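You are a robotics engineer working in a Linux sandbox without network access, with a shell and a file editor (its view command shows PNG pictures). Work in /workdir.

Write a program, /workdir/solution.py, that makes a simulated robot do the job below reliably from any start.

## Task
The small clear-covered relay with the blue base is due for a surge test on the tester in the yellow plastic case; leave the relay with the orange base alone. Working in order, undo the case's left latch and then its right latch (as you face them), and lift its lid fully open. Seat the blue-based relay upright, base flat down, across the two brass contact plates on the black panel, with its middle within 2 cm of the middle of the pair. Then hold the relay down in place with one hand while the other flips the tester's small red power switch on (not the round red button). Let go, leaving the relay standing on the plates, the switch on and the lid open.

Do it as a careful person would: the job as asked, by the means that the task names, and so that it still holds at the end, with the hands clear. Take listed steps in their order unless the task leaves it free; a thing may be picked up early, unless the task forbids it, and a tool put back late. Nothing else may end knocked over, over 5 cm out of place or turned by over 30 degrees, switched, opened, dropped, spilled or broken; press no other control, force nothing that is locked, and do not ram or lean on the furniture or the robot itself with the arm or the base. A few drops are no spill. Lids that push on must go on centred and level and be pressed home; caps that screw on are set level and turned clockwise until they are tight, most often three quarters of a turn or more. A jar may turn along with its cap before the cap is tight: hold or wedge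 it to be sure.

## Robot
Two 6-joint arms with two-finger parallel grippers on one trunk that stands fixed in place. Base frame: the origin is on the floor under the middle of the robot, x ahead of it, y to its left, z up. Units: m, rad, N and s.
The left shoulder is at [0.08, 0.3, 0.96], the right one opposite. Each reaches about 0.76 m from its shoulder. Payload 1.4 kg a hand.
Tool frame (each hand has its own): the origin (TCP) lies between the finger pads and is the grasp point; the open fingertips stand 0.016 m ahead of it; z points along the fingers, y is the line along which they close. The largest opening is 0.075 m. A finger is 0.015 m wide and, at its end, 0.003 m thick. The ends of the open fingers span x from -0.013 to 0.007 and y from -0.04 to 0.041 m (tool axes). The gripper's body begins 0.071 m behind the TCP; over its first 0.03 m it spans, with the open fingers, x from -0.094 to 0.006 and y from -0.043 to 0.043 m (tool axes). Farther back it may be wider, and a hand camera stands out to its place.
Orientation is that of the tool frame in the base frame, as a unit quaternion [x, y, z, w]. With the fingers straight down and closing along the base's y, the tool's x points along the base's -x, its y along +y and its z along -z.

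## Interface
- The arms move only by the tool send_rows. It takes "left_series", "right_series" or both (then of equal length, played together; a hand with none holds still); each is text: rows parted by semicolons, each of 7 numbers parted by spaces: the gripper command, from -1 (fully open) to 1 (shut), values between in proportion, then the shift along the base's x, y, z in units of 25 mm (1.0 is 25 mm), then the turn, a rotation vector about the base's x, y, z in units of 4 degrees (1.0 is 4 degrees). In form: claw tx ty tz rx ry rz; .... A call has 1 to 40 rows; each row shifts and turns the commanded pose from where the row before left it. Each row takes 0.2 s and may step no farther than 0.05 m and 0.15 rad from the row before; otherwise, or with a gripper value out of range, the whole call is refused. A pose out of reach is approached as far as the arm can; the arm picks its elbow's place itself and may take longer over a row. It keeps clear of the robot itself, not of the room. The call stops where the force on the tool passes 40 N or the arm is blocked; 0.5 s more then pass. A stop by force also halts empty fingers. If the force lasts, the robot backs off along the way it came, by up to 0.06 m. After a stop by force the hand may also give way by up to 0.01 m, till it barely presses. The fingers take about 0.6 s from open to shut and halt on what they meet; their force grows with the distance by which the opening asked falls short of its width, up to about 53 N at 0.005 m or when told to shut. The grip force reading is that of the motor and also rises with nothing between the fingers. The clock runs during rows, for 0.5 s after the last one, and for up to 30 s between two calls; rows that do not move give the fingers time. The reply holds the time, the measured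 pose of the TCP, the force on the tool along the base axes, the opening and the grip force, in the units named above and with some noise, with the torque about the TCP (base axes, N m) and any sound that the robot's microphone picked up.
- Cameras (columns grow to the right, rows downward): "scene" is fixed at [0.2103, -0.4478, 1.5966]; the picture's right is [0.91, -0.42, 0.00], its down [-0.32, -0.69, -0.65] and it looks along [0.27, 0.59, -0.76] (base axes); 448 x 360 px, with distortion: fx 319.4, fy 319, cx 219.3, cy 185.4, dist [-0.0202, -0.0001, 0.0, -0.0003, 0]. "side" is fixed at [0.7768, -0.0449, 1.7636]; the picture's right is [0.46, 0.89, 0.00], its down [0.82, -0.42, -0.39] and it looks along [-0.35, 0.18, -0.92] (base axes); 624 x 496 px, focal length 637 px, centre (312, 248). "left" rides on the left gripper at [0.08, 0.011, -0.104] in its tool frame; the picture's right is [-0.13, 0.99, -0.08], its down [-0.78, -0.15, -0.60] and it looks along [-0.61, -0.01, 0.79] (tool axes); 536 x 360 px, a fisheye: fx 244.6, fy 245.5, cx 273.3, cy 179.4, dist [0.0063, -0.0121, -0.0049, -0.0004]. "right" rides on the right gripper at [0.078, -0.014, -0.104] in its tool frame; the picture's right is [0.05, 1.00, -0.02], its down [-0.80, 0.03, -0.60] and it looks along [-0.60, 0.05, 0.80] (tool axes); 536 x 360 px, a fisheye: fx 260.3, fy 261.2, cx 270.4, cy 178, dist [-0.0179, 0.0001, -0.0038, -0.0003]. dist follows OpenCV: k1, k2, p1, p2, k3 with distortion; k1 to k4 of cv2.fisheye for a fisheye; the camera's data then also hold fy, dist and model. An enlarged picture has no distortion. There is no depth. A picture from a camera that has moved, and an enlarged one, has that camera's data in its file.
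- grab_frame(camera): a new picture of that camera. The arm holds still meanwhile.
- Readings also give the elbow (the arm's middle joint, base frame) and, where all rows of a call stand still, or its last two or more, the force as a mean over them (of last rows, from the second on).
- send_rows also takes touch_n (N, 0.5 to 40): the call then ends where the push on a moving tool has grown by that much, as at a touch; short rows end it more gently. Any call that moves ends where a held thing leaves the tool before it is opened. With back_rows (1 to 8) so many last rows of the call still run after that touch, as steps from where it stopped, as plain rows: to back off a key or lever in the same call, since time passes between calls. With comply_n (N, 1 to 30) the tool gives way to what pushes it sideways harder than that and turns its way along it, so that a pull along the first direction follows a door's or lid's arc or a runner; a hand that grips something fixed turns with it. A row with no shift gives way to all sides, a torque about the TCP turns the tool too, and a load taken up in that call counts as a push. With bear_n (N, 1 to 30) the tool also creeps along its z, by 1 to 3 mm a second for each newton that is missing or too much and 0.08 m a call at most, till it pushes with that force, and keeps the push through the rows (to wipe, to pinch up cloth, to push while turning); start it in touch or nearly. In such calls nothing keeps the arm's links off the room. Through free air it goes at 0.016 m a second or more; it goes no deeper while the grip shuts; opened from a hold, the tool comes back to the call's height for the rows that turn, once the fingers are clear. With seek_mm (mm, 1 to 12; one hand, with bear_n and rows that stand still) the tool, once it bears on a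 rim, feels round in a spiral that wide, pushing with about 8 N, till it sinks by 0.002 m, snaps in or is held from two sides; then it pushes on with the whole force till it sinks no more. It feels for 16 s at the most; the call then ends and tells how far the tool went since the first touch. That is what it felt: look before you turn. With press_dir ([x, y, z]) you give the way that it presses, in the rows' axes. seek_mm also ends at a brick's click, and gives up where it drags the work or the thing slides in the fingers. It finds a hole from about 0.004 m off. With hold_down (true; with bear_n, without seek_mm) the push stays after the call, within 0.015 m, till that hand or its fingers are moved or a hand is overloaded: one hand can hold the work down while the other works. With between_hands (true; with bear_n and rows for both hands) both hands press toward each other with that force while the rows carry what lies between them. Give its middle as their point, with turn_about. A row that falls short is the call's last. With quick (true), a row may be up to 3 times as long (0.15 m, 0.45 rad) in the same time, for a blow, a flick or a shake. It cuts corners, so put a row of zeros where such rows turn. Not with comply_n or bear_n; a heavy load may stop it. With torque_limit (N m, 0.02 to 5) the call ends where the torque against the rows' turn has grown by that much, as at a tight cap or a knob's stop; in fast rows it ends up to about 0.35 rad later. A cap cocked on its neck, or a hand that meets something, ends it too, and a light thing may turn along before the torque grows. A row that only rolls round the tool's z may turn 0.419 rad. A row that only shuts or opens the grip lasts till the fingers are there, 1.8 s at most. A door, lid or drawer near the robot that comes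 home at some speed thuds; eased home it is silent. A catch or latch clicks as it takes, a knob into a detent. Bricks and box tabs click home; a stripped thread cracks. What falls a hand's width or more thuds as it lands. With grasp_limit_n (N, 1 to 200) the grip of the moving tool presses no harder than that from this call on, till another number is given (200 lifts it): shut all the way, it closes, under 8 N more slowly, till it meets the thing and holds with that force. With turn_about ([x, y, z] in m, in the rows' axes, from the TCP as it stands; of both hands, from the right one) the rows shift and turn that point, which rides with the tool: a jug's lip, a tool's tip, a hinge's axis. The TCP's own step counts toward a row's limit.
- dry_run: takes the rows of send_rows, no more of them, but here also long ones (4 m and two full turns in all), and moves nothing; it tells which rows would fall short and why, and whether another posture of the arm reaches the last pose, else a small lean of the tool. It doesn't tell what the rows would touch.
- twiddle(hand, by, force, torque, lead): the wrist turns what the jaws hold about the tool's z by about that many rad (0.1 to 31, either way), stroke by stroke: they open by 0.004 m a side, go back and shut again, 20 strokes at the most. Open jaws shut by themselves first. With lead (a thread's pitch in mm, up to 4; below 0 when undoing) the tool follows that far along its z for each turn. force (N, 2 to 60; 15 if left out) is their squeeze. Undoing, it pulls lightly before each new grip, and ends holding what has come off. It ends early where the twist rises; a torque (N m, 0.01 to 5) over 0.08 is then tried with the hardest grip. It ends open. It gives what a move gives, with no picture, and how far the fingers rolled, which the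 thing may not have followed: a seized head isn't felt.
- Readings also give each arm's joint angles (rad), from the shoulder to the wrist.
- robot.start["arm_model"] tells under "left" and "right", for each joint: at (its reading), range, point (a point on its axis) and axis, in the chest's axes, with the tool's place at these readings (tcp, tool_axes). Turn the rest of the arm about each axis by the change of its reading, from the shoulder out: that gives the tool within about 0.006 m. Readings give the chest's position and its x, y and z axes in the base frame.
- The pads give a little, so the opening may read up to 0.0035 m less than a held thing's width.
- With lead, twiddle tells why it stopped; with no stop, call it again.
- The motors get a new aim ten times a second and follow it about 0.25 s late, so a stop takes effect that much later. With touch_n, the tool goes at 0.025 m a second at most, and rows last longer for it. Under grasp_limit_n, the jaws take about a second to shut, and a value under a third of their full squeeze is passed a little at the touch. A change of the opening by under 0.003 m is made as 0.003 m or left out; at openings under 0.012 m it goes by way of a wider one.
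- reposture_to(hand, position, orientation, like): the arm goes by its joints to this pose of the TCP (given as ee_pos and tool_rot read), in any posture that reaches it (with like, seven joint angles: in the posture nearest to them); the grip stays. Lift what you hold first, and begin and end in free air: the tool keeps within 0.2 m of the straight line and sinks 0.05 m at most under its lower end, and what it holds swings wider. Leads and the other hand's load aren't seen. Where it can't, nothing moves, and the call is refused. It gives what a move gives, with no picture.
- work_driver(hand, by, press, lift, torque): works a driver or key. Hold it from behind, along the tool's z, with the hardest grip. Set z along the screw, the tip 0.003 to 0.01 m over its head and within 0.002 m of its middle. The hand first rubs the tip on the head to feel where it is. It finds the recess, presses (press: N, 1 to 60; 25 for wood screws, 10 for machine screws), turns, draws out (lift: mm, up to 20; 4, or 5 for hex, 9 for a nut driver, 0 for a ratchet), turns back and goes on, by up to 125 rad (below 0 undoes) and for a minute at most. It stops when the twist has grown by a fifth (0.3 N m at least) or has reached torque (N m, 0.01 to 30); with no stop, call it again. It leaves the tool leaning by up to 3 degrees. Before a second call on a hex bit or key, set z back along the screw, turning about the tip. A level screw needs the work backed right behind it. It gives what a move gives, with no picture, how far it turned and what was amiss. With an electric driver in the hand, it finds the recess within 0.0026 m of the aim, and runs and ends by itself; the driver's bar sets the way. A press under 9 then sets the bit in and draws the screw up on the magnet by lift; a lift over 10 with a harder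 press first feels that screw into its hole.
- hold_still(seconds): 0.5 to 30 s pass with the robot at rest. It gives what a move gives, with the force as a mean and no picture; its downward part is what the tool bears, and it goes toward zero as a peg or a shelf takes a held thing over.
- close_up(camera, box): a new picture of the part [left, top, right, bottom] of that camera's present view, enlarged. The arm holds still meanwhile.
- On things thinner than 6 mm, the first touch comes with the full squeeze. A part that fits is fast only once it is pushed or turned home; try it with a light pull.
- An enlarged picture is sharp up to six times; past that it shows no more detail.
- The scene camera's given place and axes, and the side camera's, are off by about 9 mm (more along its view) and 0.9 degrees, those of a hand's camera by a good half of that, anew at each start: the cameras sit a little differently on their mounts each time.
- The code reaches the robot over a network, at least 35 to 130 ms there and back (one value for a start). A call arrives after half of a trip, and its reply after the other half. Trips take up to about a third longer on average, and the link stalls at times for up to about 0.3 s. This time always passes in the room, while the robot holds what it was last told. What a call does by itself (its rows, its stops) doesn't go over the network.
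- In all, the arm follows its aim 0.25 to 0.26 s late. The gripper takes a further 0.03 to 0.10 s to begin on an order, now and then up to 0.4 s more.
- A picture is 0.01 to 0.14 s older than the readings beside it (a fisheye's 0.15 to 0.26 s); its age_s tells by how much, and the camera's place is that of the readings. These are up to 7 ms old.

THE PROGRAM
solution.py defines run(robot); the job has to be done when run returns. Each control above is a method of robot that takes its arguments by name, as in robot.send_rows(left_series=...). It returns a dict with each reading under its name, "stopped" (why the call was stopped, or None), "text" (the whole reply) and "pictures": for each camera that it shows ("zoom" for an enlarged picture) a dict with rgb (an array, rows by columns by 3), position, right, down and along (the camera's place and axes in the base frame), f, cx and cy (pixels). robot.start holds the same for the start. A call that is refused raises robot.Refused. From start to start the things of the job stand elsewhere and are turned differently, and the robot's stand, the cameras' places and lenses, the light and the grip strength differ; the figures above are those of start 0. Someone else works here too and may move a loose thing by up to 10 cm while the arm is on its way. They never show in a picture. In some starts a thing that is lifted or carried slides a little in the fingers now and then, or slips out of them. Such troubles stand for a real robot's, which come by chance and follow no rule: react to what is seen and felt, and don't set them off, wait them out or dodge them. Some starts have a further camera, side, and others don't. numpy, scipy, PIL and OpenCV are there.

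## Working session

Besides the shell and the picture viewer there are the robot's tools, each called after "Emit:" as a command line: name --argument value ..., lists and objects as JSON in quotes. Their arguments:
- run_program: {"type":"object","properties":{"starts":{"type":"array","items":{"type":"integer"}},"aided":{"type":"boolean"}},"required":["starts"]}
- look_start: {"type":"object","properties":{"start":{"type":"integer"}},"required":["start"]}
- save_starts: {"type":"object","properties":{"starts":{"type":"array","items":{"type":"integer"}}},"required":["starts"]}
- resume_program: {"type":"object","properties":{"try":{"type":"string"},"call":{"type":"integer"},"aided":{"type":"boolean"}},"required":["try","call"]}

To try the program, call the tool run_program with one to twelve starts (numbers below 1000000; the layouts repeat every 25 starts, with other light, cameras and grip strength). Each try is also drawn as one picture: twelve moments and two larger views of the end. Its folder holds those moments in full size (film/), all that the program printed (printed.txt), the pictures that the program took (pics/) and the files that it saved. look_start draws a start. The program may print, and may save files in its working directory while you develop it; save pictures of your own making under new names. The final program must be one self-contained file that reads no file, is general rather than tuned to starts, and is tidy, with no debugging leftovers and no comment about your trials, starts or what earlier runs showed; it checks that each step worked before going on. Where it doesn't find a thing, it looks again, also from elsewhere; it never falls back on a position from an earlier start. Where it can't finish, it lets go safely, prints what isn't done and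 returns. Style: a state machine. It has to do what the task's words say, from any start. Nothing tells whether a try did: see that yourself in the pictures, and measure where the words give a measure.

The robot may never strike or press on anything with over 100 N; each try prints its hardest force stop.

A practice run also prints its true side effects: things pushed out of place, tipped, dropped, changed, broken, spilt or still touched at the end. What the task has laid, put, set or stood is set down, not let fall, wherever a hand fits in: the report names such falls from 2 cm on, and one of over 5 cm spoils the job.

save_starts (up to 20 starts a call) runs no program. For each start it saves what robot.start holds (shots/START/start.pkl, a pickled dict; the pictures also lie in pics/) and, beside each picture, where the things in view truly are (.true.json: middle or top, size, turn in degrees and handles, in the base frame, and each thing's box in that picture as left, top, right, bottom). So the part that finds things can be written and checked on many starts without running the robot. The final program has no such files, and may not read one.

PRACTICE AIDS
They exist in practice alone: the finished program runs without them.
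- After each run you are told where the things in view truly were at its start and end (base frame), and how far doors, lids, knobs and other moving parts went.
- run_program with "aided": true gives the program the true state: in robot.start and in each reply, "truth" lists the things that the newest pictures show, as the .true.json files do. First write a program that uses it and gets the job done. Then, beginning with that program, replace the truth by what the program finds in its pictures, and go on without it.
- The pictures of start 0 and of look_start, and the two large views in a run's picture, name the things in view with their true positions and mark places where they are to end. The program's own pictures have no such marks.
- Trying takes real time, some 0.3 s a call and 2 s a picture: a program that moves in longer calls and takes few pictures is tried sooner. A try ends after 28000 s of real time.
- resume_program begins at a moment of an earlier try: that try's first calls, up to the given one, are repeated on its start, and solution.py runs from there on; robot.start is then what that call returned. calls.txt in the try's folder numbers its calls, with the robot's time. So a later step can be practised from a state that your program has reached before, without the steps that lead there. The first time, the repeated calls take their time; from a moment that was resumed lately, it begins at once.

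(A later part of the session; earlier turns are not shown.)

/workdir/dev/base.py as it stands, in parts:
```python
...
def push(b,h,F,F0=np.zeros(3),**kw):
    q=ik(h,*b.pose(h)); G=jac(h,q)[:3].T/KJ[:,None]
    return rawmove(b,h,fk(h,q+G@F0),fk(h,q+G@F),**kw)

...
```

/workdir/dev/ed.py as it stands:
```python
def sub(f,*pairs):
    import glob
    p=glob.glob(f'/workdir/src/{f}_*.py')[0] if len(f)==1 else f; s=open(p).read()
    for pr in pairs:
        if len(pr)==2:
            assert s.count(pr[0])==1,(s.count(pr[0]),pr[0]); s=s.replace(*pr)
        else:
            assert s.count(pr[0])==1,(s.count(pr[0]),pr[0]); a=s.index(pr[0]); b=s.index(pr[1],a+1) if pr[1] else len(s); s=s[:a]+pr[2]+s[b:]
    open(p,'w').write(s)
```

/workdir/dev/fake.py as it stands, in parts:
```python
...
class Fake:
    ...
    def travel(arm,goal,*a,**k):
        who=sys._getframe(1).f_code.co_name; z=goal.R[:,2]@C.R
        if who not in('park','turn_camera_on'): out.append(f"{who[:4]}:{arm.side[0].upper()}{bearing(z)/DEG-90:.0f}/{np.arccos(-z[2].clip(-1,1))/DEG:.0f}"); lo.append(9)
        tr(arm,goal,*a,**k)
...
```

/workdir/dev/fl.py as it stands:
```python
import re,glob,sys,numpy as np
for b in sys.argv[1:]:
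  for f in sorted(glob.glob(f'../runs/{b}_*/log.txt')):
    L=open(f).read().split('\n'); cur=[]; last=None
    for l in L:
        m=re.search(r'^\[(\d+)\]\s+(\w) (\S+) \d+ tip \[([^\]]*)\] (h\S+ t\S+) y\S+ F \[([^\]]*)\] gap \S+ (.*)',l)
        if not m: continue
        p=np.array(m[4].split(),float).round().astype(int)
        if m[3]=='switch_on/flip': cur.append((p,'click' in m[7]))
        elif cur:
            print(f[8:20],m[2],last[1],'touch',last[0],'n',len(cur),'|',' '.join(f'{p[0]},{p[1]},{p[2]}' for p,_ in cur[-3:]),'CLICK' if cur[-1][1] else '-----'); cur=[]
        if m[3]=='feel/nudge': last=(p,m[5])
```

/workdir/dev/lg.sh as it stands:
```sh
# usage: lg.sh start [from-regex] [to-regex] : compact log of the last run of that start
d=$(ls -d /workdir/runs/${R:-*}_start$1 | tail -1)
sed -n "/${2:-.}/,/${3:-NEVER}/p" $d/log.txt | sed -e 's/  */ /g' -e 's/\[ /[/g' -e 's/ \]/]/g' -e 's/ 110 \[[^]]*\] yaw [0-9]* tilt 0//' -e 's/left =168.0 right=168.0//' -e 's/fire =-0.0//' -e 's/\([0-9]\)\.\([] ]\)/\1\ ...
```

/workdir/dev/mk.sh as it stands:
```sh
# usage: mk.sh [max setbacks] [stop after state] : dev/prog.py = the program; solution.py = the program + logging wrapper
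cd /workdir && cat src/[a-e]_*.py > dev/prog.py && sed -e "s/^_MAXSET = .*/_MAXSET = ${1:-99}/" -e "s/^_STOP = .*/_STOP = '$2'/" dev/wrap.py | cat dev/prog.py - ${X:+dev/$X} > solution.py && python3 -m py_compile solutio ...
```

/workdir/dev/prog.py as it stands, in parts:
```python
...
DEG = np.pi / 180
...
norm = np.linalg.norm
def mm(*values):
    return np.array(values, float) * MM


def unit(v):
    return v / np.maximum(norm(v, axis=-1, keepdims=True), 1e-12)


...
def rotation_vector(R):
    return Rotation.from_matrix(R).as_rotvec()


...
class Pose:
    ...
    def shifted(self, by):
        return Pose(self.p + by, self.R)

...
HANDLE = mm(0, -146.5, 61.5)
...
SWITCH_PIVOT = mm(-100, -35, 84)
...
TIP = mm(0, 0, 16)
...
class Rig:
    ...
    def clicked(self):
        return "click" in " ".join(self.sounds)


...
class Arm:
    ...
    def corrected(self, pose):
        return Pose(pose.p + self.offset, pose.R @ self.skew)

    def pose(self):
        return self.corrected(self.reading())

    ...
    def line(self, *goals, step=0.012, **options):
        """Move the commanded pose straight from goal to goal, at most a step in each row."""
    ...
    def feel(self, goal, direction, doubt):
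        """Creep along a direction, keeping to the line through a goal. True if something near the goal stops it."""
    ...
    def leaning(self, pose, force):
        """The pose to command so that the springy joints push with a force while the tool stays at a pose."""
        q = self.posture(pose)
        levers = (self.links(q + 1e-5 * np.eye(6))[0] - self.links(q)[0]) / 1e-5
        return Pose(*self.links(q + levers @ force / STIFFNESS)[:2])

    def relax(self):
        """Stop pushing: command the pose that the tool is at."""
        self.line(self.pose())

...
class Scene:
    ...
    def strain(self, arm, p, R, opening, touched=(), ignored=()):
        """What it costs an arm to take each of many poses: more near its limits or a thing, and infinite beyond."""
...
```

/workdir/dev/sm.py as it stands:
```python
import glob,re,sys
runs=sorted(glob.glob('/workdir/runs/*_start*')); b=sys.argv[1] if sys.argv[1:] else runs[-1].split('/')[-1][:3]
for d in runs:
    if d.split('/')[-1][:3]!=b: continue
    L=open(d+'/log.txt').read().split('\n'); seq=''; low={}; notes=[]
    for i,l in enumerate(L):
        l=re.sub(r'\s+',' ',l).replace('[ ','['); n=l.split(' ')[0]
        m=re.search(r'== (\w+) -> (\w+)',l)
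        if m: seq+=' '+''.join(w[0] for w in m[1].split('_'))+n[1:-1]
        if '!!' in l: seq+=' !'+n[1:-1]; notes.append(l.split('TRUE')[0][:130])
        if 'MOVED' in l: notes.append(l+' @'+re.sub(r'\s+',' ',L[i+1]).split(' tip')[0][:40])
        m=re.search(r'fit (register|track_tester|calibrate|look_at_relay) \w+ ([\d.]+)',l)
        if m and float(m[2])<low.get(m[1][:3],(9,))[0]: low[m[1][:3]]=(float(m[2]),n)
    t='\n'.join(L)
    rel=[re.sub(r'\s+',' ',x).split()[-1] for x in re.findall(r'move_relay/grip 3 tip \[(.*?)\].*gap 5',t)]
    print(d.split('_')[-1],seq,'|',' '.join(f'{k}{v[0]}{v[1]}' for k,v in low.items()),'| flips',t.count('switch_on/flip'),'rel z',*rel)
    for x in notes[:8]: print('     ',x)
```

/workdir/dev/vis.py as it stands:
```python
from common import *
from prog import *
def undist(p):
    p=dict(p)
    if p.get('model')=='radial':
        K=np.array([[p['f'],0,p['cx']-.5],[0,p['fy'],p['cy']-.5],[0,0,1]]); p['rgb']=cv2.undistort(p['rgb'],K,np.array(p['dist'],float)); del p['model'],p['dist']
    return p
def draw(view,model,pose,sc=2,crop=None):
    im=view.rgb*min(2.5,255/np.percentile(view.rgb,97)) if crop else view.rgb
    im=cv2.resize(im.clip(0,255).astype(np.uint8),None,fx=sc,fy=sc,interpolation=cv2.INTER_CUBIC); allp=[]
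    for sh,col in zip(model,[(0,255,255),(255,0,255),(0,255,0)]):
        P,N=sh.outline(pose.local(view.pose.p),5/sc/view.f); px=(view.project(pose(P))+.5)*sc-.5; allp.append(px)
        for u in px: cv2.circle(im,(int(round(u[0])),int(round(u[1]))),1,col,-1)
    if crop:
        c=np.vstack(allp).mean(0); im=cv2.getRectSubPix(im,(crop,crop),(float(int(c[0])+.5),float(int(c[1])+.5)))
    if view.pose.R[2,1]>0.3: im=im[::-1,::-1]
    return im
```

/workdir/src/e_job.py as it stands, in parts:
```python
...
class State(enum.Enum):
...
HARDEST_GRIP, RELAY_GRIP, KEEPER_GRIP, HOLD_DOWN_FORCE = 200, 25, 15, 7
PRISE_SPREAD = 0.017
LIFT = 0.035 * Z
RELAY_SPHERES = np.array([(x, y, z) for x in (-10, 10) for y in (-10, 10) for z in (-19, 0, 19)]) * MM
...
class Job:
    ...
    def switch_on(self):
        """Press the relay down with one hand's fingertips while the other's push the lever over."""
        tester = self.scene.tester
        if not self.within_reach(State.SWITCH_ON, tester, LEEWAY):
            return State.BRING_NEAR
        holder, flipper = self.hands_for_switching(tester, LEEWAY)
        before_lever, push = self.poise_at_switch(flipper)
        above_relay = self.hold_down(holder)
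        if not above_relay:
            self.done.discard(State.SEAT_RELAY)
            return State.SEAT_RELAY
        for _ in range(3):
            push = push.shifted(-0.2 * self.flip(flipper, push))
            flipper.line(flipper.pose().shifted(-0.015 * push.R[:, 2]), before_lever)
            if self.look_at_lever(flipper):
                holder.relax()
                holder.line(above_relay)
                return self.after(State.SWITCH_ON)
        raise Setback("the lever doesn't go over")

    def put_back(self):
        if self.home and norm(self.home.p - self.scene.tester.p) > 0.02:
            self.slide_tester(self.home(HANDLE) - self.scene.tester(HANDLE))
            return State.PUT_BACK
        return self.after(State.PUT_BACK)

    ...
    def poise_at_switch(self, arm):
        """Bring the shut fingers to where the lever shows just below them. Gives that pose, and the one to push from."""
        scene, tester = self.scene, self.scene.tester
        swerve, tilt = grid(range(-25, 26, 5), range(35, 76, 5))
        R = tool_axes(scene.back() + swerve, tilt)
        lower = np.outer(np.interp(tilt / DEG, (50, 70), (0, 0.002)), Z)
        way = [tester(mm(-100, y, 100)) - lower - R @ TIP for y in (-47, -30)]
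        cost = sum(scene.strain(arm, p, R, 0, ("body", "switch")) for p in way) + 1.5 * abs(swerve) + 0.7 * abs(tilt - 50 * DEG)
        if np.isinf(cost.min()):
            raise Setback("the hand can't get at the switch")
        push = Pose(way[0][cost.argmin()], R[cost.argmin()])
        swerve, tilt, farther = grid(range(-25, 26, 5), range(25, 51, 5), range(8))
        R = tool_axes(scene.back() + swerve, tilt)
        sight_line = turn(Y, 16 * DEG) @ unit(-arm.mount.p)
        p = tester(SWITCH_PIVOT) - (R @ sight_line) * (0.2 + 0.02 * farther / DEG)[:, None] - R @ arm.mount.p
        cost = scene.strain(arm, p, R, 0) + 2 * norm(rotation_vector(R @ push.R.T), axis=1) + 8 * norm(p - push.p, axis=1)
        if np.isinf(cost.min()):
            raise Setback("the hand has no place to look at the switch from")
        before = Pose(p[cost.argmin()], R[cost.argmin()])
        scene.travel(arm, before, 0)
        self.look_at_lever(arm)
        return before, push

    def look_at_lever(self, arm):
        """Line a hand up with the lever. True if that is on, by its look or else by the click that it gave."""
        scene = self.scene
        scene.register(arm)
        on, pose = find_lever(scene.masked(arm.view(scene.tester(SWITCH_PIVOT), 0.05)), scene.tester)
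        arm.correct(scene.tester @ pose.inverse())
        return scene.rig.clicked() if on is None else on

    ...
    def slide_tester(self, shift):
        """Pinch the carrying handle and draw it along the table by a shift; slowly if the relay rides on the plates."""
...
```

```bash
cd /workdir/dev; python3 sm.py 034 | cut -c1-260; python3 fl.py 034; R=034 sh lg.sh 171 'BRING_NEAR -> SWITCH' | grep -v "settle\|corr\|fit look" | cut -c1-170 | awk 'NR<62 || /==|!!|put_back\/slide|track/'
```

```text
start114  S16 LL30 RL45 OL62 SR89 SO91 BN109 SO153 PB174 PB176 C181 | cal0.47[9] reg0.43[65] tra0.82[32] loo0.66[66] | flips 9 rel z 121.2
      [102] MOVED relay [75.5 1.8 113. ] tilt 0 @[102] r bring_near/slide_tester 11
start132  S17 LL32 RL47 OL64 SR88 SO90 BN109 SO147 PB167 PB169 C174 | cal0.39[9] reg0.62[144] tra0.86[111] loo0.77[88] | flips 6 rel z 112.5
      [103] MOVED relay [70.5 7. 112. ] tilt 0 @[103] r bring_near/slide_tester 12
      [163] MOVED relay [66.4 5.6 112. ] tilt 0 @[163] r put_back/slide_tester 13
start138  S17 LL31 RL46 OL67 SR68 BN81 SR112 SO148 PB166 PB168 C173 | cal0.48[13] reg0.5[85] tra0.78[151] loo0.7[88] | flips 5 rel z 118.4
start146  S19 LL34 RL48 OL66 SR93 SO95 BN117 SO157 PB178 PB180 C185 | cal0.56[9] reg0.61[154] tra0.85[119] loo0.67[70] | flips 8 rel z 116.5
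      [109] MOVED relay [70.9 0.7 113. ] tilt 0 @[109] r bring_near/slide_tester 12
      [113] MOVED relay [70.1 6.3 113. ] tilt 0 @[113] r bring_near/slide_tester 10
      [174] MOVED relay [65.9 5. 113. ] tilt 0 @[174] r put_back/slide_tester 14
start157  S20 LL36 RL51 OL68 SR102 SO104 BN124 SO163 PB182 PB184 C189 | cal0.52[12] reg0.61[160] tra0.85[184] loo0.69[132] | flips 7 rel z 114.4
      [116] MOVED relay [73.4 10.5 112. ] tilt 0 @[116] r bring_near/slide_tester 11
      [120] MOVED relay [71.3 14.4 112. ] tilt 0 @[120] r bring_near/slide_tester 11
      [179] MOVED relay [67.4 12.3 112. ] tilt 0 @[179] r put_back/slide_tester 14
start171  S16 LL30 RL45 OL62 SR94 SO96 BN118 !193 SO200 BN213 SO253 PB277 PB288 PB301 PB312 PB325 PB338 PB352 PB365 PB378 PB391 | cal0.53[9] reg0.55[250] tra0.83[200] loo0.59[66] | flips 27 rel z 114.5
      [109] MOVED relay [73.1 7. 113. ] tilt 0 @[109] r bring_near/slide_tester 12
      [112] MOVED relay [72.2 11.4 113. ] tilt 0 @[112] r bring_near/slide_tester 11
      [115] MOVED relay [72.1 16.1 113. ] tilt 0 @[115] r bring_near/slide_tester 10
      [193] !! SETBACK the lever doesn't go over 
      [270] MOVED relay [69. 12.2 113. ] tilt 0 @[270] r put_back/slide_tester 14
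034_start114 l h-17 t70 touch [-94 -46  98] n 9 | -95,-39,105 -95,-34,109 -146,-7,140 CLICK
034_start132 l h-15 t69 touch [-98 -46  92] n 6 | -105,-44,93 -107,-44,91 -120,-19,129 CLICK
034_start138 l h-0 t49 touch [-99 -49  98] n 5 | -101,-46,97 -102,-45,96 -108,-27,106 CLICK
034_start146 l h-21 t71 touch [-96 -48  98] n 8 | -100,-42,99 -101,-40,101 -109,-31,107 CLICK
034_start157 l h-15 t70 touch [-99 -45  93] n 7 | -107,-41,95 -108,-40,94 -124,-6,150 CLICK
034_start171 l h-21 t70 touch [-98 -48  94] n 7 | -106,-42,95 -113,-38,94 -129,-17,111 -----
034_start171 l h-21 t70 touch [-95 -51  94] n 7 | -102,-48,95 -108,-43,94 -123,-25,104 -----
034_start171 l h-21 t67 touch [-94 -52  92] n 5 | -99,-49,92 -106,-44,92 -126,-10,139 -----
034_start171 l h-10 t73 touch [-98 -52  94] n 8 | -106,-42,96 -109,-39,98 -136,-8,139 CLICK
[118] == BRING_NEAR -> SWITCH_ON cpu 71 t 265 TRUE case [434.5 -394.1 748] -112.3  lid=105.0 24 [71.7 14.9 113] yaw 80 tilt 0 power=-18.0 
[119] r travel/travel 15 tip [8.3 -135.6 321.3] h4 t25 y-85 F [-0.5 -0.9 -2.3] gap 33.8 
[120] fit track_tester side 0.86 moved [-1.2 -5.4 0] [0 0 -4.8]
[121] l travel/travel 15 tip [-139 -97.6 145.2] h-25 t50 y-115 F [-0.9 0.5 1.6] gap 0.0 
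[122] fit register left 0.66 moved [-3.6 -18.2 14.8] [-1.3 -2.6 -0.7]
[123] fit find_lever left 0.63 moved [-0.2 0.5 -0.9] [0 0 0]
[123] fit find_lever left 0.32 moved [-1.1 -2.3 -2] [0 0 0]
[124] r travel/travel 7 tip [71.7 -23.3 172.9] h-2 t25 y-93 F [-0.5 3 2.1] gap 0.0 
[125] fit register right 0.82 moved [-22.9 -5.4 -4.2] [-1.5 6.7 -4]
[126] fit spot right 0.75 moved [10.9 0.5 1.5] [-0 0 4.4]
[126] relay [70.4 13.9 113] h-131 t180 y171 TRUE case [434.5 -394.1 748] -112.3  lid=105.0 24 [71.7 14.9 113] yaw 80 tilt 0 power=-18.0 
[127] r hold_down/reach 3 tip [68.6 13.6 169] h-1 t25 y-93 F [0.3 -7.7 -3.4] gap 0.0 
[128] r feel/nudge 1 tip [68.7 17.5 162.9] h-1 t26 y-93 F [0.5 4.2 2] gap 0.0 
[129] r feel/nudge 1 tip [69.5 15 155] h-1 t25 y-93 F [0.1 4.1 2] gap 0.0 
[130] r feel/nudge 1 tip [69.5 14.3 151.6] h-1 t25 y-93 F [0.2 0.7 1.8] gap 0.0 
[131] r feel/nudge 1 tip [69.8 14 149.1] h-1 t25 y-93 F [-0.1 0.9 1.9] gap 0.0 
[132] r feel/nudge 1 tip [69.3 14 146.1] h-1 t25 y-93 F [0.9 -0.3 1.8] gap 0.0 
[133] r feel/nudge 1 tip [69.7 15.5 146.3] h-1 t26 y-93 F [0.2 0.8 2.9] gap 0.0 
[134] r feel/nudge 1 tip [70 16.2 146] h-1 t26 y-93 F [1 1.9 3.7] gap 0.0 
[135] r switch_on/hold_down 6 tip [69 16.1 145.3] h-1 t26 y-93 F [-0.7 0.6 11.2] gap 0.0 
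[136] l flip/reach 7 tip [-100.9 -60.4 102.1] h-20 t70 y-109 F [1.2 0.6 0.6] gap 0.0 
[138] l feel/nudge 1 tip [-98.8 -56.9 99.2] h-20 t70 y-109 F [-6 -6.7 2.1] gap 0.0 
[139] l feel/nudge 1 tip [-98.7 -53.6 100.4] h-20 t71 y-109 F [-6.5 -8.3 1.5] gap 0.0 
[140] l feel/nudge 1 tip [-97.9 -52.5 99.5] h-20 t71 y-109 F [-9.1 -9.4 2.1] gap 0.0 
[141] l feel/nudge 1 tip [-97.8 -50.4 97.2] h-20 t70 y-109 F [-3.3 -5.7 1.9] gap 0.0 
[142] l feel/nudge 1 tip [-98.6 -49.5 95] h-20 t70 y-110 F [-3.8 -6.3 1.6] gap 0.0 
[143] l feel/nudge 1 tip [-97.5 -48.5 93.8] h-21 t70 y-110 F [-1.5 -4.6 1.5] gap 0.0 
[144] l switch_on/flip 1 tip [-98.1 -47.7 94.2] h-21 t69 y-111 F [1.4 -2.7 0.7] gap 0.0 
[145] l switch_on/flip 1 tip [-98.9 -47.5 93.8] h-21 t69 y-111 F [-5.9 -11.1 0.6] gap 0.0 
[146] l switch_on/flip 1 tip [-99.6 -46.7 94.4] h-21 t69 y-111 F [1.8 -4.8 -0.5] gap 0.0 
[147] l switch_on/flip 1 tip [-100.5 -46.2 94.8] h-21 t69 y-111 F [0.9 -5.9 -0.9] gap 0.0 
[148] l switch_on/flip 1 tip [-106.3 -41.9 94.8] h-20 t69 y-111 F [0.6 -5.7 -2] gap 0.0 
[149] l switch_on/flip 1 tip [-113 -38 94.5] h-19 t69 y-110 F [-5.1 -13.3 -0.5] gap 0.0 
[150] l switch_on/flip 1 tip [-129.4 -17.3 110.8] h-15 t72 y-106 F [-3.9 -5.7 -0.8] gap 0.0 
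[151] l flip/relax 4 tip [-130.5 -14.4 114.4] h-14 t72 y-106 F [-2.8 -2.6 -0.3] gap 0.0 
[152] l <module>/switch_on 8 tip [-140.4 -96.9 126.4] h-24 t49 y-115 F [-1.2 -0 -2.7] gap 0.0 
[153] fit register left 0.61 moved [8.7 -2.2 2.1] [-0 0.2 -1.8]
[154] fit find_lever left 0.57 moved [0.6 -0.6 -1.7] [0 0 0]
[154] fit find_lever left 0.22 moved [-2.9 -1.2 -1.4] [0 0 0]
[155] l flip/reach 7 tip [-99.5 -62.8 99.6] h-20 t69 y-109 F [-4.4 -6.1 1.3] gap 0.0 
[159] l feel/nudge 1 tip [-96.6 -57.8 96] h-20 t70 y-110 F [-3.1 -2 0] gap 0.0 
[160] l feel/nudge 1 tip [-95 -54.1 100.4] h-20 t71 y-109 F [-5.4 -6.9 1.8] gap 0.0 
[161] l feel/nudge 1 tip [-94.8 -52.9 99.1] h-20 t71 y-110 F [-6.8 -9.7 1.5] gap 0.0 
[162] l feel/nudge 1 tip [-96 -51.4 95.1] h-20 t70 y-110 F [-4.7 -7.3 1.4] gap 0.0 
[163] l feel/nudge 1 tip [-95.4 -50.9 93.7] h-21 t70 y-111 F [-5.2 -7.5 0.3] gap 0.0 
[164] l switch_on/flip 1 tip [-97.4 -50 93.4] h-21 t69 y-112 F [-4.6 -8.4 1] gap 0.0 
[165] l switch_on/flip 1 tip [-98.3 -49.3 94.2] h-21 t69 y-112 F [2.7 -2.2 -2] gap 0.0 
[166] l switch_on/flip 1 tip [-99 -48.7 94] h-20 t69 y-112 F [-2 -9.2 0.2] gap 0.0 
[167] l switch_on/flip 1 tip [-99.9 -48 94.3] h-21 t69 y-112 F [-4.6 -12.5 -2] gap 0.0 
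[168] l switch_on/flip 1 tip [-101.6 -47.6 94.7] h-20 t68 y-113 F [4.3 -1.9 -1.7] gap 0.0 
[169] l switch_on/flip 1 tip [-107.8 -43.2 94.4] h-19 t68 y-112 F [-4.7 -12.8 -0.6] gap 0.0 
[170] l switch_on/flip 1 tip [-123 -24.9 104.5] h-15 t71 y-110 F [-2.3 -4 -2.4] gap 0.0 
[171] l flip/relax 5 tip [-123.2 -21.5 110.3] h-15 t72 y-108 F [3 4.8 -1.2] gap 0.0 
[172] l <module>/switch_on 8 tip [-136.1 -99.2 126.7] h-25 t49 y-116 F [2.6 3.2 -1.7] gap 0.0 
[173] fit register left 0.60 moved [10.3 -0.9 2.5] [-0.1 -0.2 -2.1]
[174] fit find_lever left 0.67 moved [-0.2 -0.2 0.1] [0 0 0]
[174] fit find_lever left 0.31 moved [-3 -3.8 -0.3] [0 0 0]
[175] l flip/reach 7 tip [-97.6 -61.6 101.3] h-20 t70 y-109 F [-4.4 -4.4 1.9] gap 0.0 
[178] l feel/nudge 1 tip [-92.6 -56.8 99.5] h-20 t70 y-109 F [-5.8 -7.2 0.9] gap 0.0 
[179] l feel/nudge 1 tip [-93.7 -54.9 98.5] h-20 t70 y-109 F [-7 -8.7 0.7] gap 0.0 
[180] l feel/nudge 1 tip [-92.2 -54.3 96.1] h-20 t70 y-109 F [-6 -7.8 1.5] gap 0.0 
[193] !! SETBACK the lever doesn't go over TRUE case [454 -400.4 748] -117.7  lid=105.0 24 [73.6 13.9 113] yaw 83 tilt 0 power=-18.0 
[200] fit track_tester side 0.83 moved [19.3 -5.9 0] [0 0 -5.4]
[200] == SWITCH_ON -> BRING_NEAR cpu 90 t 362 TRUE case [454 -400.4 748] -117.7  lid=105.0 24 [73.6 13.9 113] yaw 83 tilt 0 power=-18.0 
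[201] fit track_tester side 0.87 moved [0 0 0] [0 0 -0.1]
[213] == BRING_NEAR -> SWITCH_ON cpu 93 t 391 TRUE case [432.3 -387 748] -119.1  lid=105.0 24 [72.4 15.9 113] yaw 83 tilt 0 power=-18.0 
[215] fit track_tester side 0.87 moved [-1.8 -2.7 0] [0 0 -1.5]
[253] == SWITCH_ON -> PUT_BACK cpu 105 t 443 TRUE case [440.8 -387.7 748] -121.7  lid=105.0 24 [73.7 16.3 113] yaw 85 tilt 0 power=18.0 
[256] fit track_tester side 0.85 moved [6.3 -3.4 0] [0 0 -4]
[263] r put_back/slide_tester 22 tip [5.3 -137.5 48.5] h1 t21 y0 F [-0.3 -10 6.2] gap 15.8 
[264] r put_back/slide_tester 10 tip [10.8 -128.9 48.2] h-0 t21 y1 F [-0.8 -9.5 3.2] gap 15.8 
[265] r put_back/slide_tester 11 tip [16.2 -119.4 47.7] h-0 t21 y1 F [-2.3 -12.3 4.3] gap 15.8 
[266] r put_back/slide_tester 11 tip [23.2 -107.9 47.4] h-1 t22 y2 F [-1.1 -10.3 0.3] gap 15.8 
[267] r put_back/slide_tester 12 tip [30.5 -96.6 47] h-1 t22 y2 F [-2.4 -9.5 -0.5] gap 15.8 
[268] r put_back/slide_tester 13 tip [36.6 -83.3 46.6] h-1 t22 y3 F [-0.9 -11.1 -2.1] gap 15.8 
[269] r put_back/slide_tester 13 tip [42.2 -67.5 46.2] h-1 t22 y3 F [-0.2 -9 -5.1] gap 15.8 
[270] r put_back/slide_tester 14 tip [47.9 -51.2 45.8] h-0 t22 y3 F [-1.8 -8.7 -3.5] gap 15.8 
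[271] r put_back/slide_tester 14 tip [53.5 -33.9 45.8] h-0 t22 y2 F [-2.5 -6.8 -3.7] gap 15.8 
[272] r put_back/slide_tester 14 tip [59.9 -16.2 45.2] h0 t23 y2 F [1.9 -14.5 -0.8] gap 15.8 
[273] r put_back/slide_tester 14 tip [65.9 1.9 45] h0 t23 y3 F [-0.5 -11.4 -1.6] gap 15.8 
[274] r put_back/slide_tester 7 tip [69.5 9.8 45.3] h0 t23 y3 F [-1.2 -10 -3.7] gap 15.8 
[277] == PUT_BACK -> PUT_BACK cpu 109 t 503 TRUE case [541.6 -523.2 748] -116.2  lid=105.0 24 [65.9 10.6 113] yaw 84 tilt 0 power=18.0 
[279] fit track_tester side 0.84 moved [5.6 1 0] [0 0 5.3]
[288] == PUT_BACK -> PUT_BACK cpu 113 t 523 TRUE case [541.6 -523.2 748] -116.2  lid=105.0 24 [65.9 10.6 113] yaw 84 tilt 0 power=18.0 
[290] fit track_tester side 0.87 moved [-0.4 -1.6 0] [0 0 0.1]
[301] == PUT_BACK -> PUT_BACK cpu 116 t 544 TRUE case [541.7 -523 748] -116.3  lid=105.0 24 [66.1 10.7 113] yaw 84 tilt 0 power=18.0 
[303] fit track_tester side 0.87 moved [-1 -2.9 0] [0 0 0]
[312] == PUT_BACK -> PUT_BACK cpu 120 t 563 TRUE case [541.7 -523 748] -116.3  lid=105.0 24 [66.1 10.7 113] yaw 84 tilt 0 power=18.0 
[314] fit track_tester side 0.87 moved [-1.4 -4.7 0] [0 0 0]
[325] == PUT_BACK -> PUT_BACK cpu 123 t 584 TRUE case [541.8 -522.7 748] -116.4  lid=105.0 24 [66.4 10.9 113] yaw 83 tilt 0 power=18.0 
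[327] fit track_tester side 0.87 moved [-0.9 -1.8 0] [0 0 -0.1]
[338] == PUT_BACK -> PUT_BACK cpu 127 t 606 TRUE case [541.8 -522.7 748] -116.4  lid=105.0 24 [66.4 10.9 113] yaw 83 tilt 0 power=18.0 
[340] fit track_tester side 0.87 moved [-1.4 -3 0] [0 0 -0.1]
[352] == PUT_BACK -> PUT_BACK cpu 131 t 628 TRUE case [541.8 -522.7 748] -116.4  lid=105.0 24 [66.4 10.9 113] yaw 83 tilt 0 power=18.0 
[354] fit track_tester side 0.87 moved [-1.6 -3.4 0] [0 0 -0.1]
[365] == PUT_BACK -> PUT_BACK cpu 134 t 650 TRUE case [541.8 -522.7 748] -116.4  lid=105.0 24 [66.4 10.9 113] yaw 83 tilt 0 power=18.0 
[367] fit track_tester side 0.87 moved [-2.2 -4.8 0] [0 0 -0]
[378] == PUT_BACK -> PUT_BACK cpu 138 t 672 TRUE case [541.8 -522.7 748] -116.4  lid=105.0 24 [66.4 10.9 113] yaw 83 tilt 0 power=18.0 
[391] == PUT_BACK -> PUT_BACK cpu 141 t 694 TRUE case [541.8 -522.7 748] -116.4  lid=105.0 24 [66.4 10.9 113] yaw 83 tilt 0 power=18.0 
```

```bash
cd /workdir/dev; cat mkres.py; sed -n 115,124p ../runs/034_start171/calls.txt | cut -c1-120; grep -n "def flip" -A22 ../src/e_job.py
```

```text
# usage: mkres.py rundir first last x y z radius : solution.py replays logged calls first..last with close-ups of a tester point between
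from sv import *
d=sys.argv[1]; a,b=int(sys.argv[2]),int(sys.argv[3]); V=views(d); e=[v for n,v in V.items() if n<a][-1]
P=true_case(e['truth'])(mm(*map(float,sys.argv[4:7]))); boxes={}
for c in('side','scene'):
    v=View(load(f'{d}/pics/000_{c}.png')); h=v.f*float(sys.argv[7])*MM/norm(P-v.pose.p); u=v.project(P); boxes[c]=[int(x) for x in np.r_[u-h,u+h]]
rows=[(q['side'],q['rows']) for q in pickle.load(open(d+'/rows.pkl','rb')) if a<=q['n']<=b]
open('/workdir/solution.py','w').write(f'''open('/nonexistent-dev-marker') if False else None
def run(robot):
    for side,rows in [(0,0)]+{rows!r}:
        if side: r=robot.send_rows(**{{side+'_series':rows}}); print(r[side+'_ee_pos'],r[side+'_joint angles'],r.get('heard'))
        for c,b in {boxes!r}.items(): robot.close_up(camera=c,box=b)
    raise SystemExit
''')
115 261.6 s send_rows
116 263.0 s send_rows
117 264.8 s send_rows
118 268.5 s send_rows
119 268.5 s grab_frame
120 272.6 s send_rows
121 272.6 s grab_frame
122 275.2 s close_up
123 277.6 s send_rows
124 277.6 s grab_frame
528:    def flip(self, arm, push):
529-        """Feel for the lever, then push harder and harder till it clicks or gives. Gives how far the tips slid aside."""
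530-        back, rig = self.scene.tester.R[:, 1], self.scene.rig
531-        rig.sounds.clear()
532-        arm.reach(push.shifted(-0.014 * back))
533-        arm.feel(push, back, 0.005)
534-        touching, strayed = arm.corrected(arm.aim), np.zeros(3)
535-        direction = unit(back + 0.3 * push.R[:, 2] * (push.R[2, 2] > -0.5))
536-        for force in range(2, 27, 2):
537-            if rig.clicked() or (arm.pose().p - push.p) @ back > 0.014:
538-                break
539-            strayed = arm.pose()(TIP) - push(TIP)
540-            strayed -= strayed @ back * back
541-            touching = touching.shifted(-0.5 * strayed)
542-            arm.line(arm.leaning(touching, force * direction))
543-        arm.relax()
544-        return strayed
545-
546-    # The tester.
547-
548-    def slide_tester(self, shift):
549-        """Pinch the carrying handle and draw it along the table by a shift; slowly if the relay rides on the plates."""
550-        scene, tester = self.scene, self.scene.tester
```

```bash
cd /workdir/dev; python3 sv.py 171 3 1.0 122 123 153 154 173 174 2>&1 | tail -3
```

```text
(no output)
```

View /workdir/dev/v/s.png

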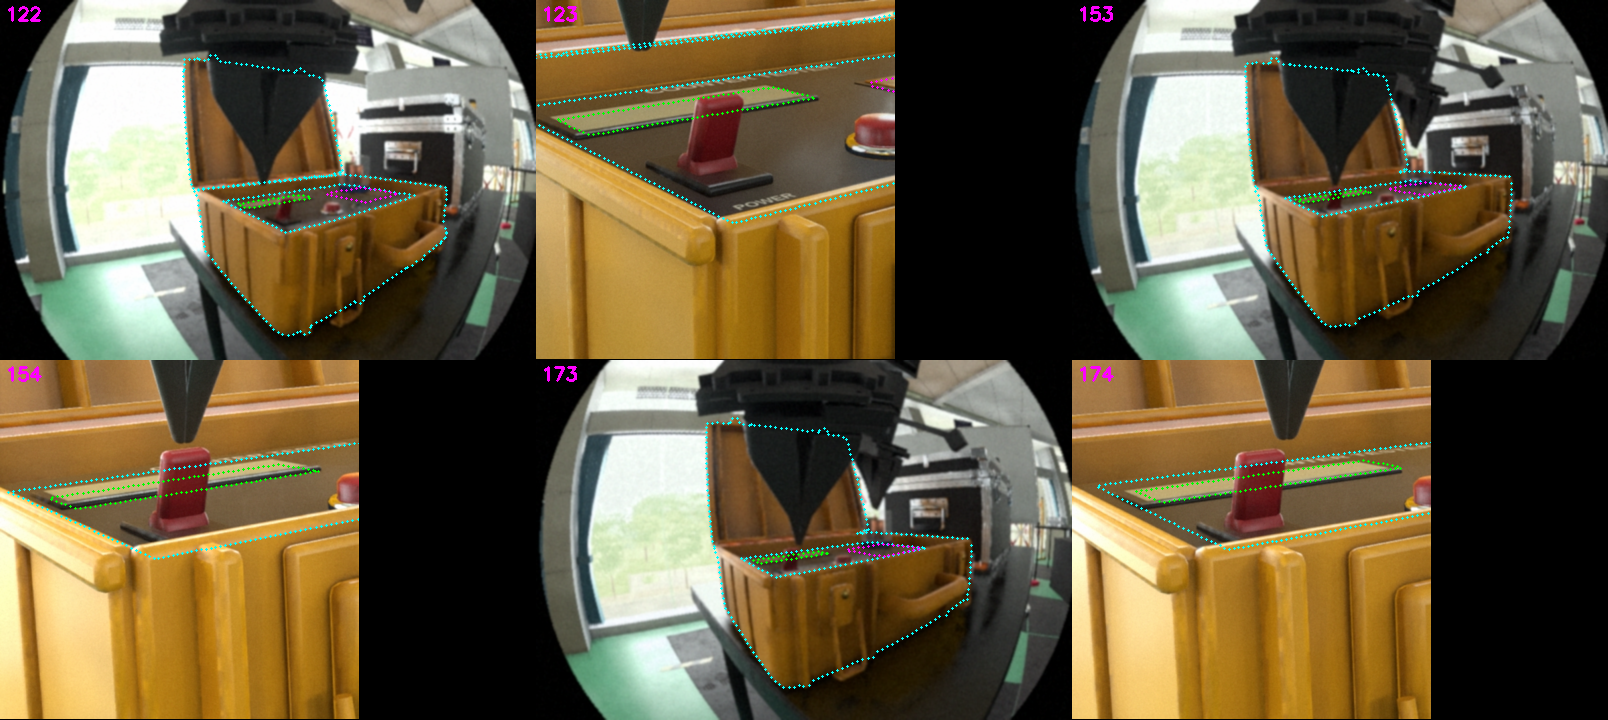

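```bash
cd /workdir/dev; python3 mkres.py ../runs/034_start171 140 150 -100 -45 98 35; cat ../solution.py | cut -c1-200
```

```text
open('/nonexistent-dev-marker') if False else None
def run(robot):
    for side,rows in [(0,0)]+[('left', '1.00000 0.12077 -0.02128 -0.04489 -0.00000 -0.00000 -0.00000'), ('left', '1.00000 0.12684 -0.00614 -0.02689 0.00000 -0.00000 0.00000'), ('left', '1.00000 0.1271
        if side: r=robot.send_rows(**{side+'_series':rows}); print(r[side+'_ee_pos'],r[side+'_joint angles'],r.get('heard'))
        for c,b in {'side': [309, 358, 351, 401], 'scene': [199, 256, 227, 285]}.items(): robot.close_up(camera=c,box=b)
    raise SystemExit
```

Emit:
resume_program --try "034_start171" --call 138 --aided true

```text
start 171: the program ran to its end; ended at 307 s after 35 calls; force stops 0; side effects: surge was pushed out of place; relay a is still touched; picture: runs/035_start171/film.png
truly, at the start (base frame, m): surge counter tester left latch middle [0.462, -0.365, 0.854], turned to 0.0 degrees (shut 0.0, open 168.0); surge counter tester right latch middle [0.403, -0.554, 0.854], turned to 0.0 degrees (shut 0.0, open 168.0); surge counter tester lid middle [0.55, -0.496, 0.88], turned to -0.0 degrees (shut 0.0, open 105.0); 24 volt relay middle [0.306, -0.549, 0.777], turned 8.0 degrees; 110 volt relay middle [0.282, -0.61, 0.777], turned 175.0 degrees; deep black case left latch middle [0.179, -0.742, 0.969], turned to 0.0 degrees (shut 0.0, open 168.0); flat black case right latch middle [0.671, 0.261, 0.872], turned to 0.0 degrees (shut 0.0, open 168.0); deep black case left handle middle [0.373, -0.72, 0.852], turned to -0.0 degrees (shut 0.0, open 90.0); flat black case handle middle [0.717, 0.44, 0.789], turned to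 -0.0 degrees (shut 0.0, open 90.0); surge counter tester middle [0.529, -0.49, 0.798], turned -107.0 degrees; deep black case middle [0.287, -0.945, 0.855], turned -111.0 degrees; deep black case lid middle [0.287, -0.945, 1.016], turned to -0.0 degrees (shut 0.0, open 100.0)
truly, at the end (base frame, m): surge counter tester left latch middle [0.364, -0.253, 0.778], turned to 168.0 degrees (shut 0.0, open 168.0); surge counter tester right latch middle [0.283, -0.434, 0.778], turned to 168.0 degrees (shut 0.0, open 168.0); surge counter tester lid middle [0.599, -0.466, 0.949], turned to 105.0 degrees (shut 0.0, open 105.0); 24 volt relay middle [0.426, -0.469, 0.861], turned 57.0 degrees; counter tester contact pad top [0.41, -0.465, 0.832], turned -114.0 degrees; surge counter tester power switch middle [0.446, -0.289, 0.843], turned to -18.0 degrees (shut -18.0, open 18.0); surge counter tester fire button middle [0.416, -0.341, 0.835], slid to -0.0 (shut 0.0, open 0.004); surge counter tester middle [0.421, -0.387, 0.798], turned -114.0 degrees; 110 volt relay middle [0.282, -0.61, 0.777], turned 175.0 degrees; deep black case left handle middle [0.373, -0.72, 0.852], turned to -0.0 degrees (shut 0.0, open 90.0); deep black case left latch middle [0.179, -0.742, 0.969], turned to 0.0 degrees (shut 0.0, open 168.0)
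truly, parts that move: surge counter tester left latch turns from 0 (shut) to 168 (open) degrees: 0 at the start, 0 to 168 on the way, 168 at the end; surge counter tester right latch turns from 0 (shut) to 168 (open) degrees: 0 at the start, 0 to 168 on the way, 168 at the end; surge counter tester lid turns from 0 (shut) to 105 (open) degrees: -0 at the start, -0 to 105 on the way, 105 at the end; deep black case left latch turns from 0 (shut) to 168 (open) degrees: 0 at the start, 0 to 0 on the way, 0 at the end; flat black case right latch turns from 0 (shut) to 168 (open) degrees: 0 at the start, 0 to 0 on the way, 0 at the end; deep black case left handle turns from 0 (shut) to 90 (open) degrees: -0 at the start, -0 to -0 on the way, -0 at the end; flat black case handle turns from 0 (shut) to 90 (open) degrees: -0 at the start, -0 to -0 on the way, -0 at the end; deep black case lid turns from 0 (shut) to 100 (open) degrees: -0 at the start, -0 to -0 on the way, -0 at the end
[0.4124, -0.2878, 0.8644] [1.11, 1.061, 0.0, 1.21, -0.391, 1.934, 0.098] None
[0.4137, -0.2873, 0.8635] [1.108, 1.065, 0.0, 1.208, -0.389, 1.929, 0.098] None
[0.4152, -0.2881, 0.8604] [1.105, 1.075, 0.0, 1.192, -0.375, 1.92, 0.096] None
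[0.4155, -0.2885, 0.86] [1.103, 1.077, 0.0, 1.18, -0.358, 1.913, 0.096] None
[0.4165, -0.2884, 0.8597] [1.101, 1.079, 0.0, 1.175, -0.351, 1.909, 0.089] None
[0.4174, -0.288, 0.8603] [1.1, 1.079, 0.0, 1.173, -0.347, 1.906, 0.087] None
[0.4181, -0.2875, 0.8605] [1.096, 1.077, 0.0, 1.173, -0.347, 1.902, 0.086] None
[0.4189, -0.2871, 0.8603] [1.096, 1.077, 0.0, 1.175, -0.349, 1.901, 0.087] None
[0.4234, -0.2842, 0.8605] [1.087, 1.077, 0.0, 1.175, -0.349, 1.901, 0.086] None
[0.4328, -0.2774, 0.8609] [1.075, 1.077, 0.0, 1.164, -0.328, 1.918, 0.086] None
[0.4728, -0.2717, 0.9064] [1.037, 1.079, 0.0, 1.094, -0.398, 1.988, 0.08] None
```

```bash
cd /workdir/dev; sh mk.sh 8; python3 - <<'E'
import glob,cv2,numpy as np
F=sorted(glob.glob('../runs/035_start171/pics/*zoom*.png')); print(len(F))
ims=[cv2.resize(cv2.imread(f),(260,260)) for f in F]
rows=[np.hstack(ims[k::2][a:a+6]) for k in (0,1) for a in (0,6)]
cv2.imwrite('v/s.png',np.vstack(rows))
E
```

```text
24
```

View /workdir/dev/v/s.png

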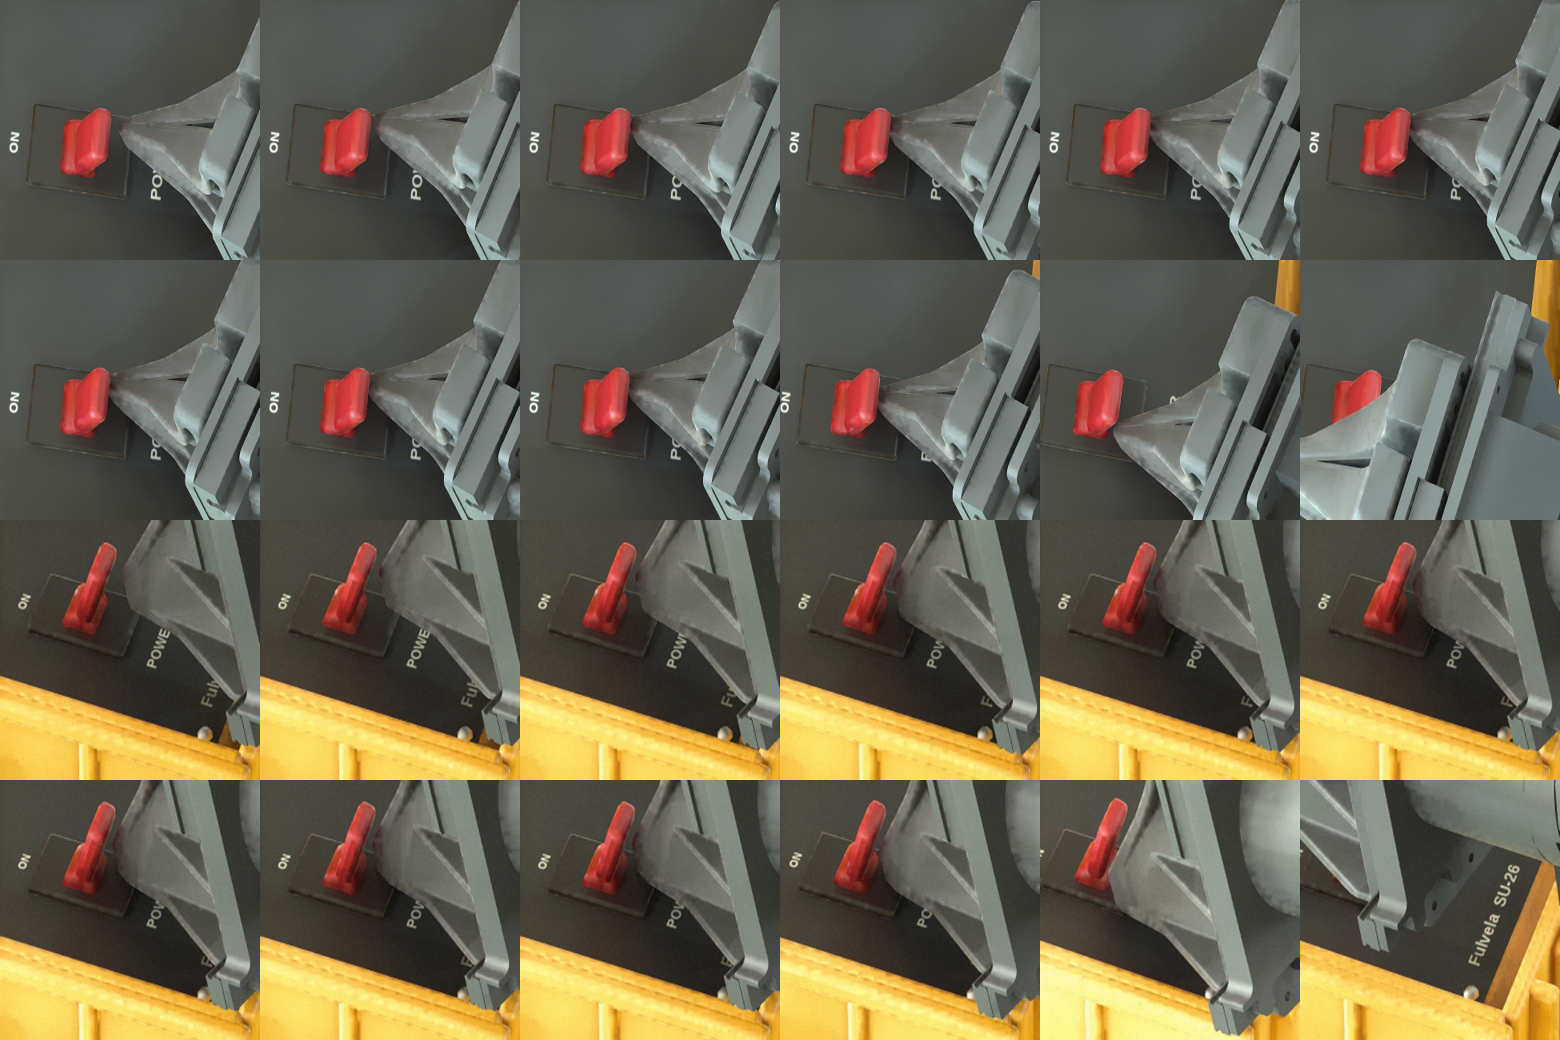

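```bash
cd /workdir/dev; python3 - <<'E'
from ed import sub
sub('e',('''PRISE_SPREAD = 0.017
''','''PRISE_SPREAD, FLIP_SPREAD = 0.017, 0.008
'''),
('''        if self.home and norm(self.home.p - self.scene.tester.p) > 0.02:
            self.slide_tester(self.home(HANDLE) - self.scene.tester(HANDLE))
            return State.PUT_BACK
''','''        home, tester = self.home or self.scene.tester, self.scene.tester
        if norm(home.p - tester.p) > 0.02 and norm(home(HANDLE) - tester(HANDLE)) > 0.012:
            self.slide_tester(home(HANDLE) - tester(HANDLE))
            return State.PUT_BACK
'''),
('''push.shifted(-0.2 * self.flip''','''push.shifted(-0.4 * self.flip'''),
('''        """Bring the shut fingers to where the lever shows just below them. Gives that pose, and the one to push from."""''',
 '''        """Bring the fingertips to where the lever shows just below them. Gives that pose, and the one to push from."""'''),
('''        lower = np.outer(np.interp(tilt / DEG, (50, 70), (0, 0.002)), Z)
        way = [tester(mm(-100, y, 100)) - lower - R @ TIP for y in (-47, -30)]
        cost = sum(scene.strain(arm, p, R, 0, ("body", "switch")) for p in way) + 1.5 * abs(swerve) + 0.7 * abs(tilt - 50 * DEG)
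''','''        height = np.outer(np.interp(tilt / DEG, (50, 70), (0.0165, 0.018)), Z)
        way = [tester(SWITCH_PIVOT + y * Y) + height - R @ TIP for y in (-0.012, 0.005)]
        cost = sum(scene.strain(arm, p, R, FLIP_SPREAD, ("body", "switch")) for p in way)
        cost += 1.5 * abs(swerve) + 0.7 * abs(tilt - 50 * DEG)
'''),
('''        cost = scene.strain(arm, p, R, 0) + 2 * norm(rotation_vector(R @ push.R.T), axis=1) + 8 * norm(p - push.p, axis=1)
''','''        cost = scene.strain(arm, p, R, FLIP_SPREAD)
        cost += 2 * norm(rotation_vector(R @ push.R.T), axis=1) + 8 * norm(p - push.p, axis=1)
'''),
('''        scene.travel(arm, before, 0)
        self.look_at_lever(arm)''','''        scene.travel(arm, before, FLIP_SPREAD)
        self.look_at_lever(arm)'''),
('''        arm.feel(push, back, 0.005)
''','''        return strayed

    # The tester.''','''        arm.feel(push, back, 0.007)
        touch, pressing, strayed = arm.pose(), arm.corrected(arm.aim), np.zeros(3)
        direction = unit(back + np.interp(push.R[2, 2], (-0.6, -0.35), (0, 0.9)) * push.R[:, 2])
        for force in range(2, 31, 2):
            off_line = arm.pose()(TIP) - push(TIP)
            off_line -= off_line @ back * back
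            if rig.clicked() or (arm.pose()(TIP) - touch(TIP)) @ back > 0.016 or norm(off_line) > 0.013:
                break
            strayed, pressing = off_line, pressing.shifted(-0.5 * off_line)
            arm.line(arm.leaning(pressing, force * direction))
        arm.relax()
'''))
E
grep -n "def flip" -A24 ../src/e_job.py; sh mk.sh 8
```

```text
531:    def flip(self, arm, push):
532-        """Feel for the lever, then push harder and harder till it clicks or gives. Gives how far the tips slid aside."""
533-        back, rig = self.scene.tester.R[:, 1], self.scene.rig
534-        rig.sounds.clear()
535-        arm.reach(push.shifted(-0.014 * back))
536-        arm.feel(push, back, 0.007)
537-        touch, pressing, strayed = arm.pose(), arm.corrected(arm.aim), np.zeros(3)
538-        direction = unit(back + np.interp(push.R[2, 2], (-0.6, -0.35), (0, 0.9)) * push.R[:, 2])
539-        for force in range(2, 31, 2):
540-            off_line = arm.pose()(TIP) - push(TIP)
541-            off_line -= off_line @ back * back
542-            if rig.clicked() or (arm.pose()(TIP) - touch(TIP)) @ back > 0.016 or norm(off_line) > 0.013:
543-                break
544-            strayed, pressing = off_line, pressing.shifted(-0.5 * off_line)
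545-            arm.line(arm.leaning(pressing, force * direction))
546-        arm.relax()
547-        return strayed
548-
549-    # The tester.
550-
551-    def slide_tester(self, shift):
552-        """Pinch the carrying handle and draw it along the table by a shift; slowly if the relay rides on the plates."""
553-        scene, tester = self.scene, self.scene.tester
554-        self.home = self.home or tester
555-        swerve, tilt, roll = grid(range(-10, 11, 5), range(25, 71, 5), (-90, 90))
```

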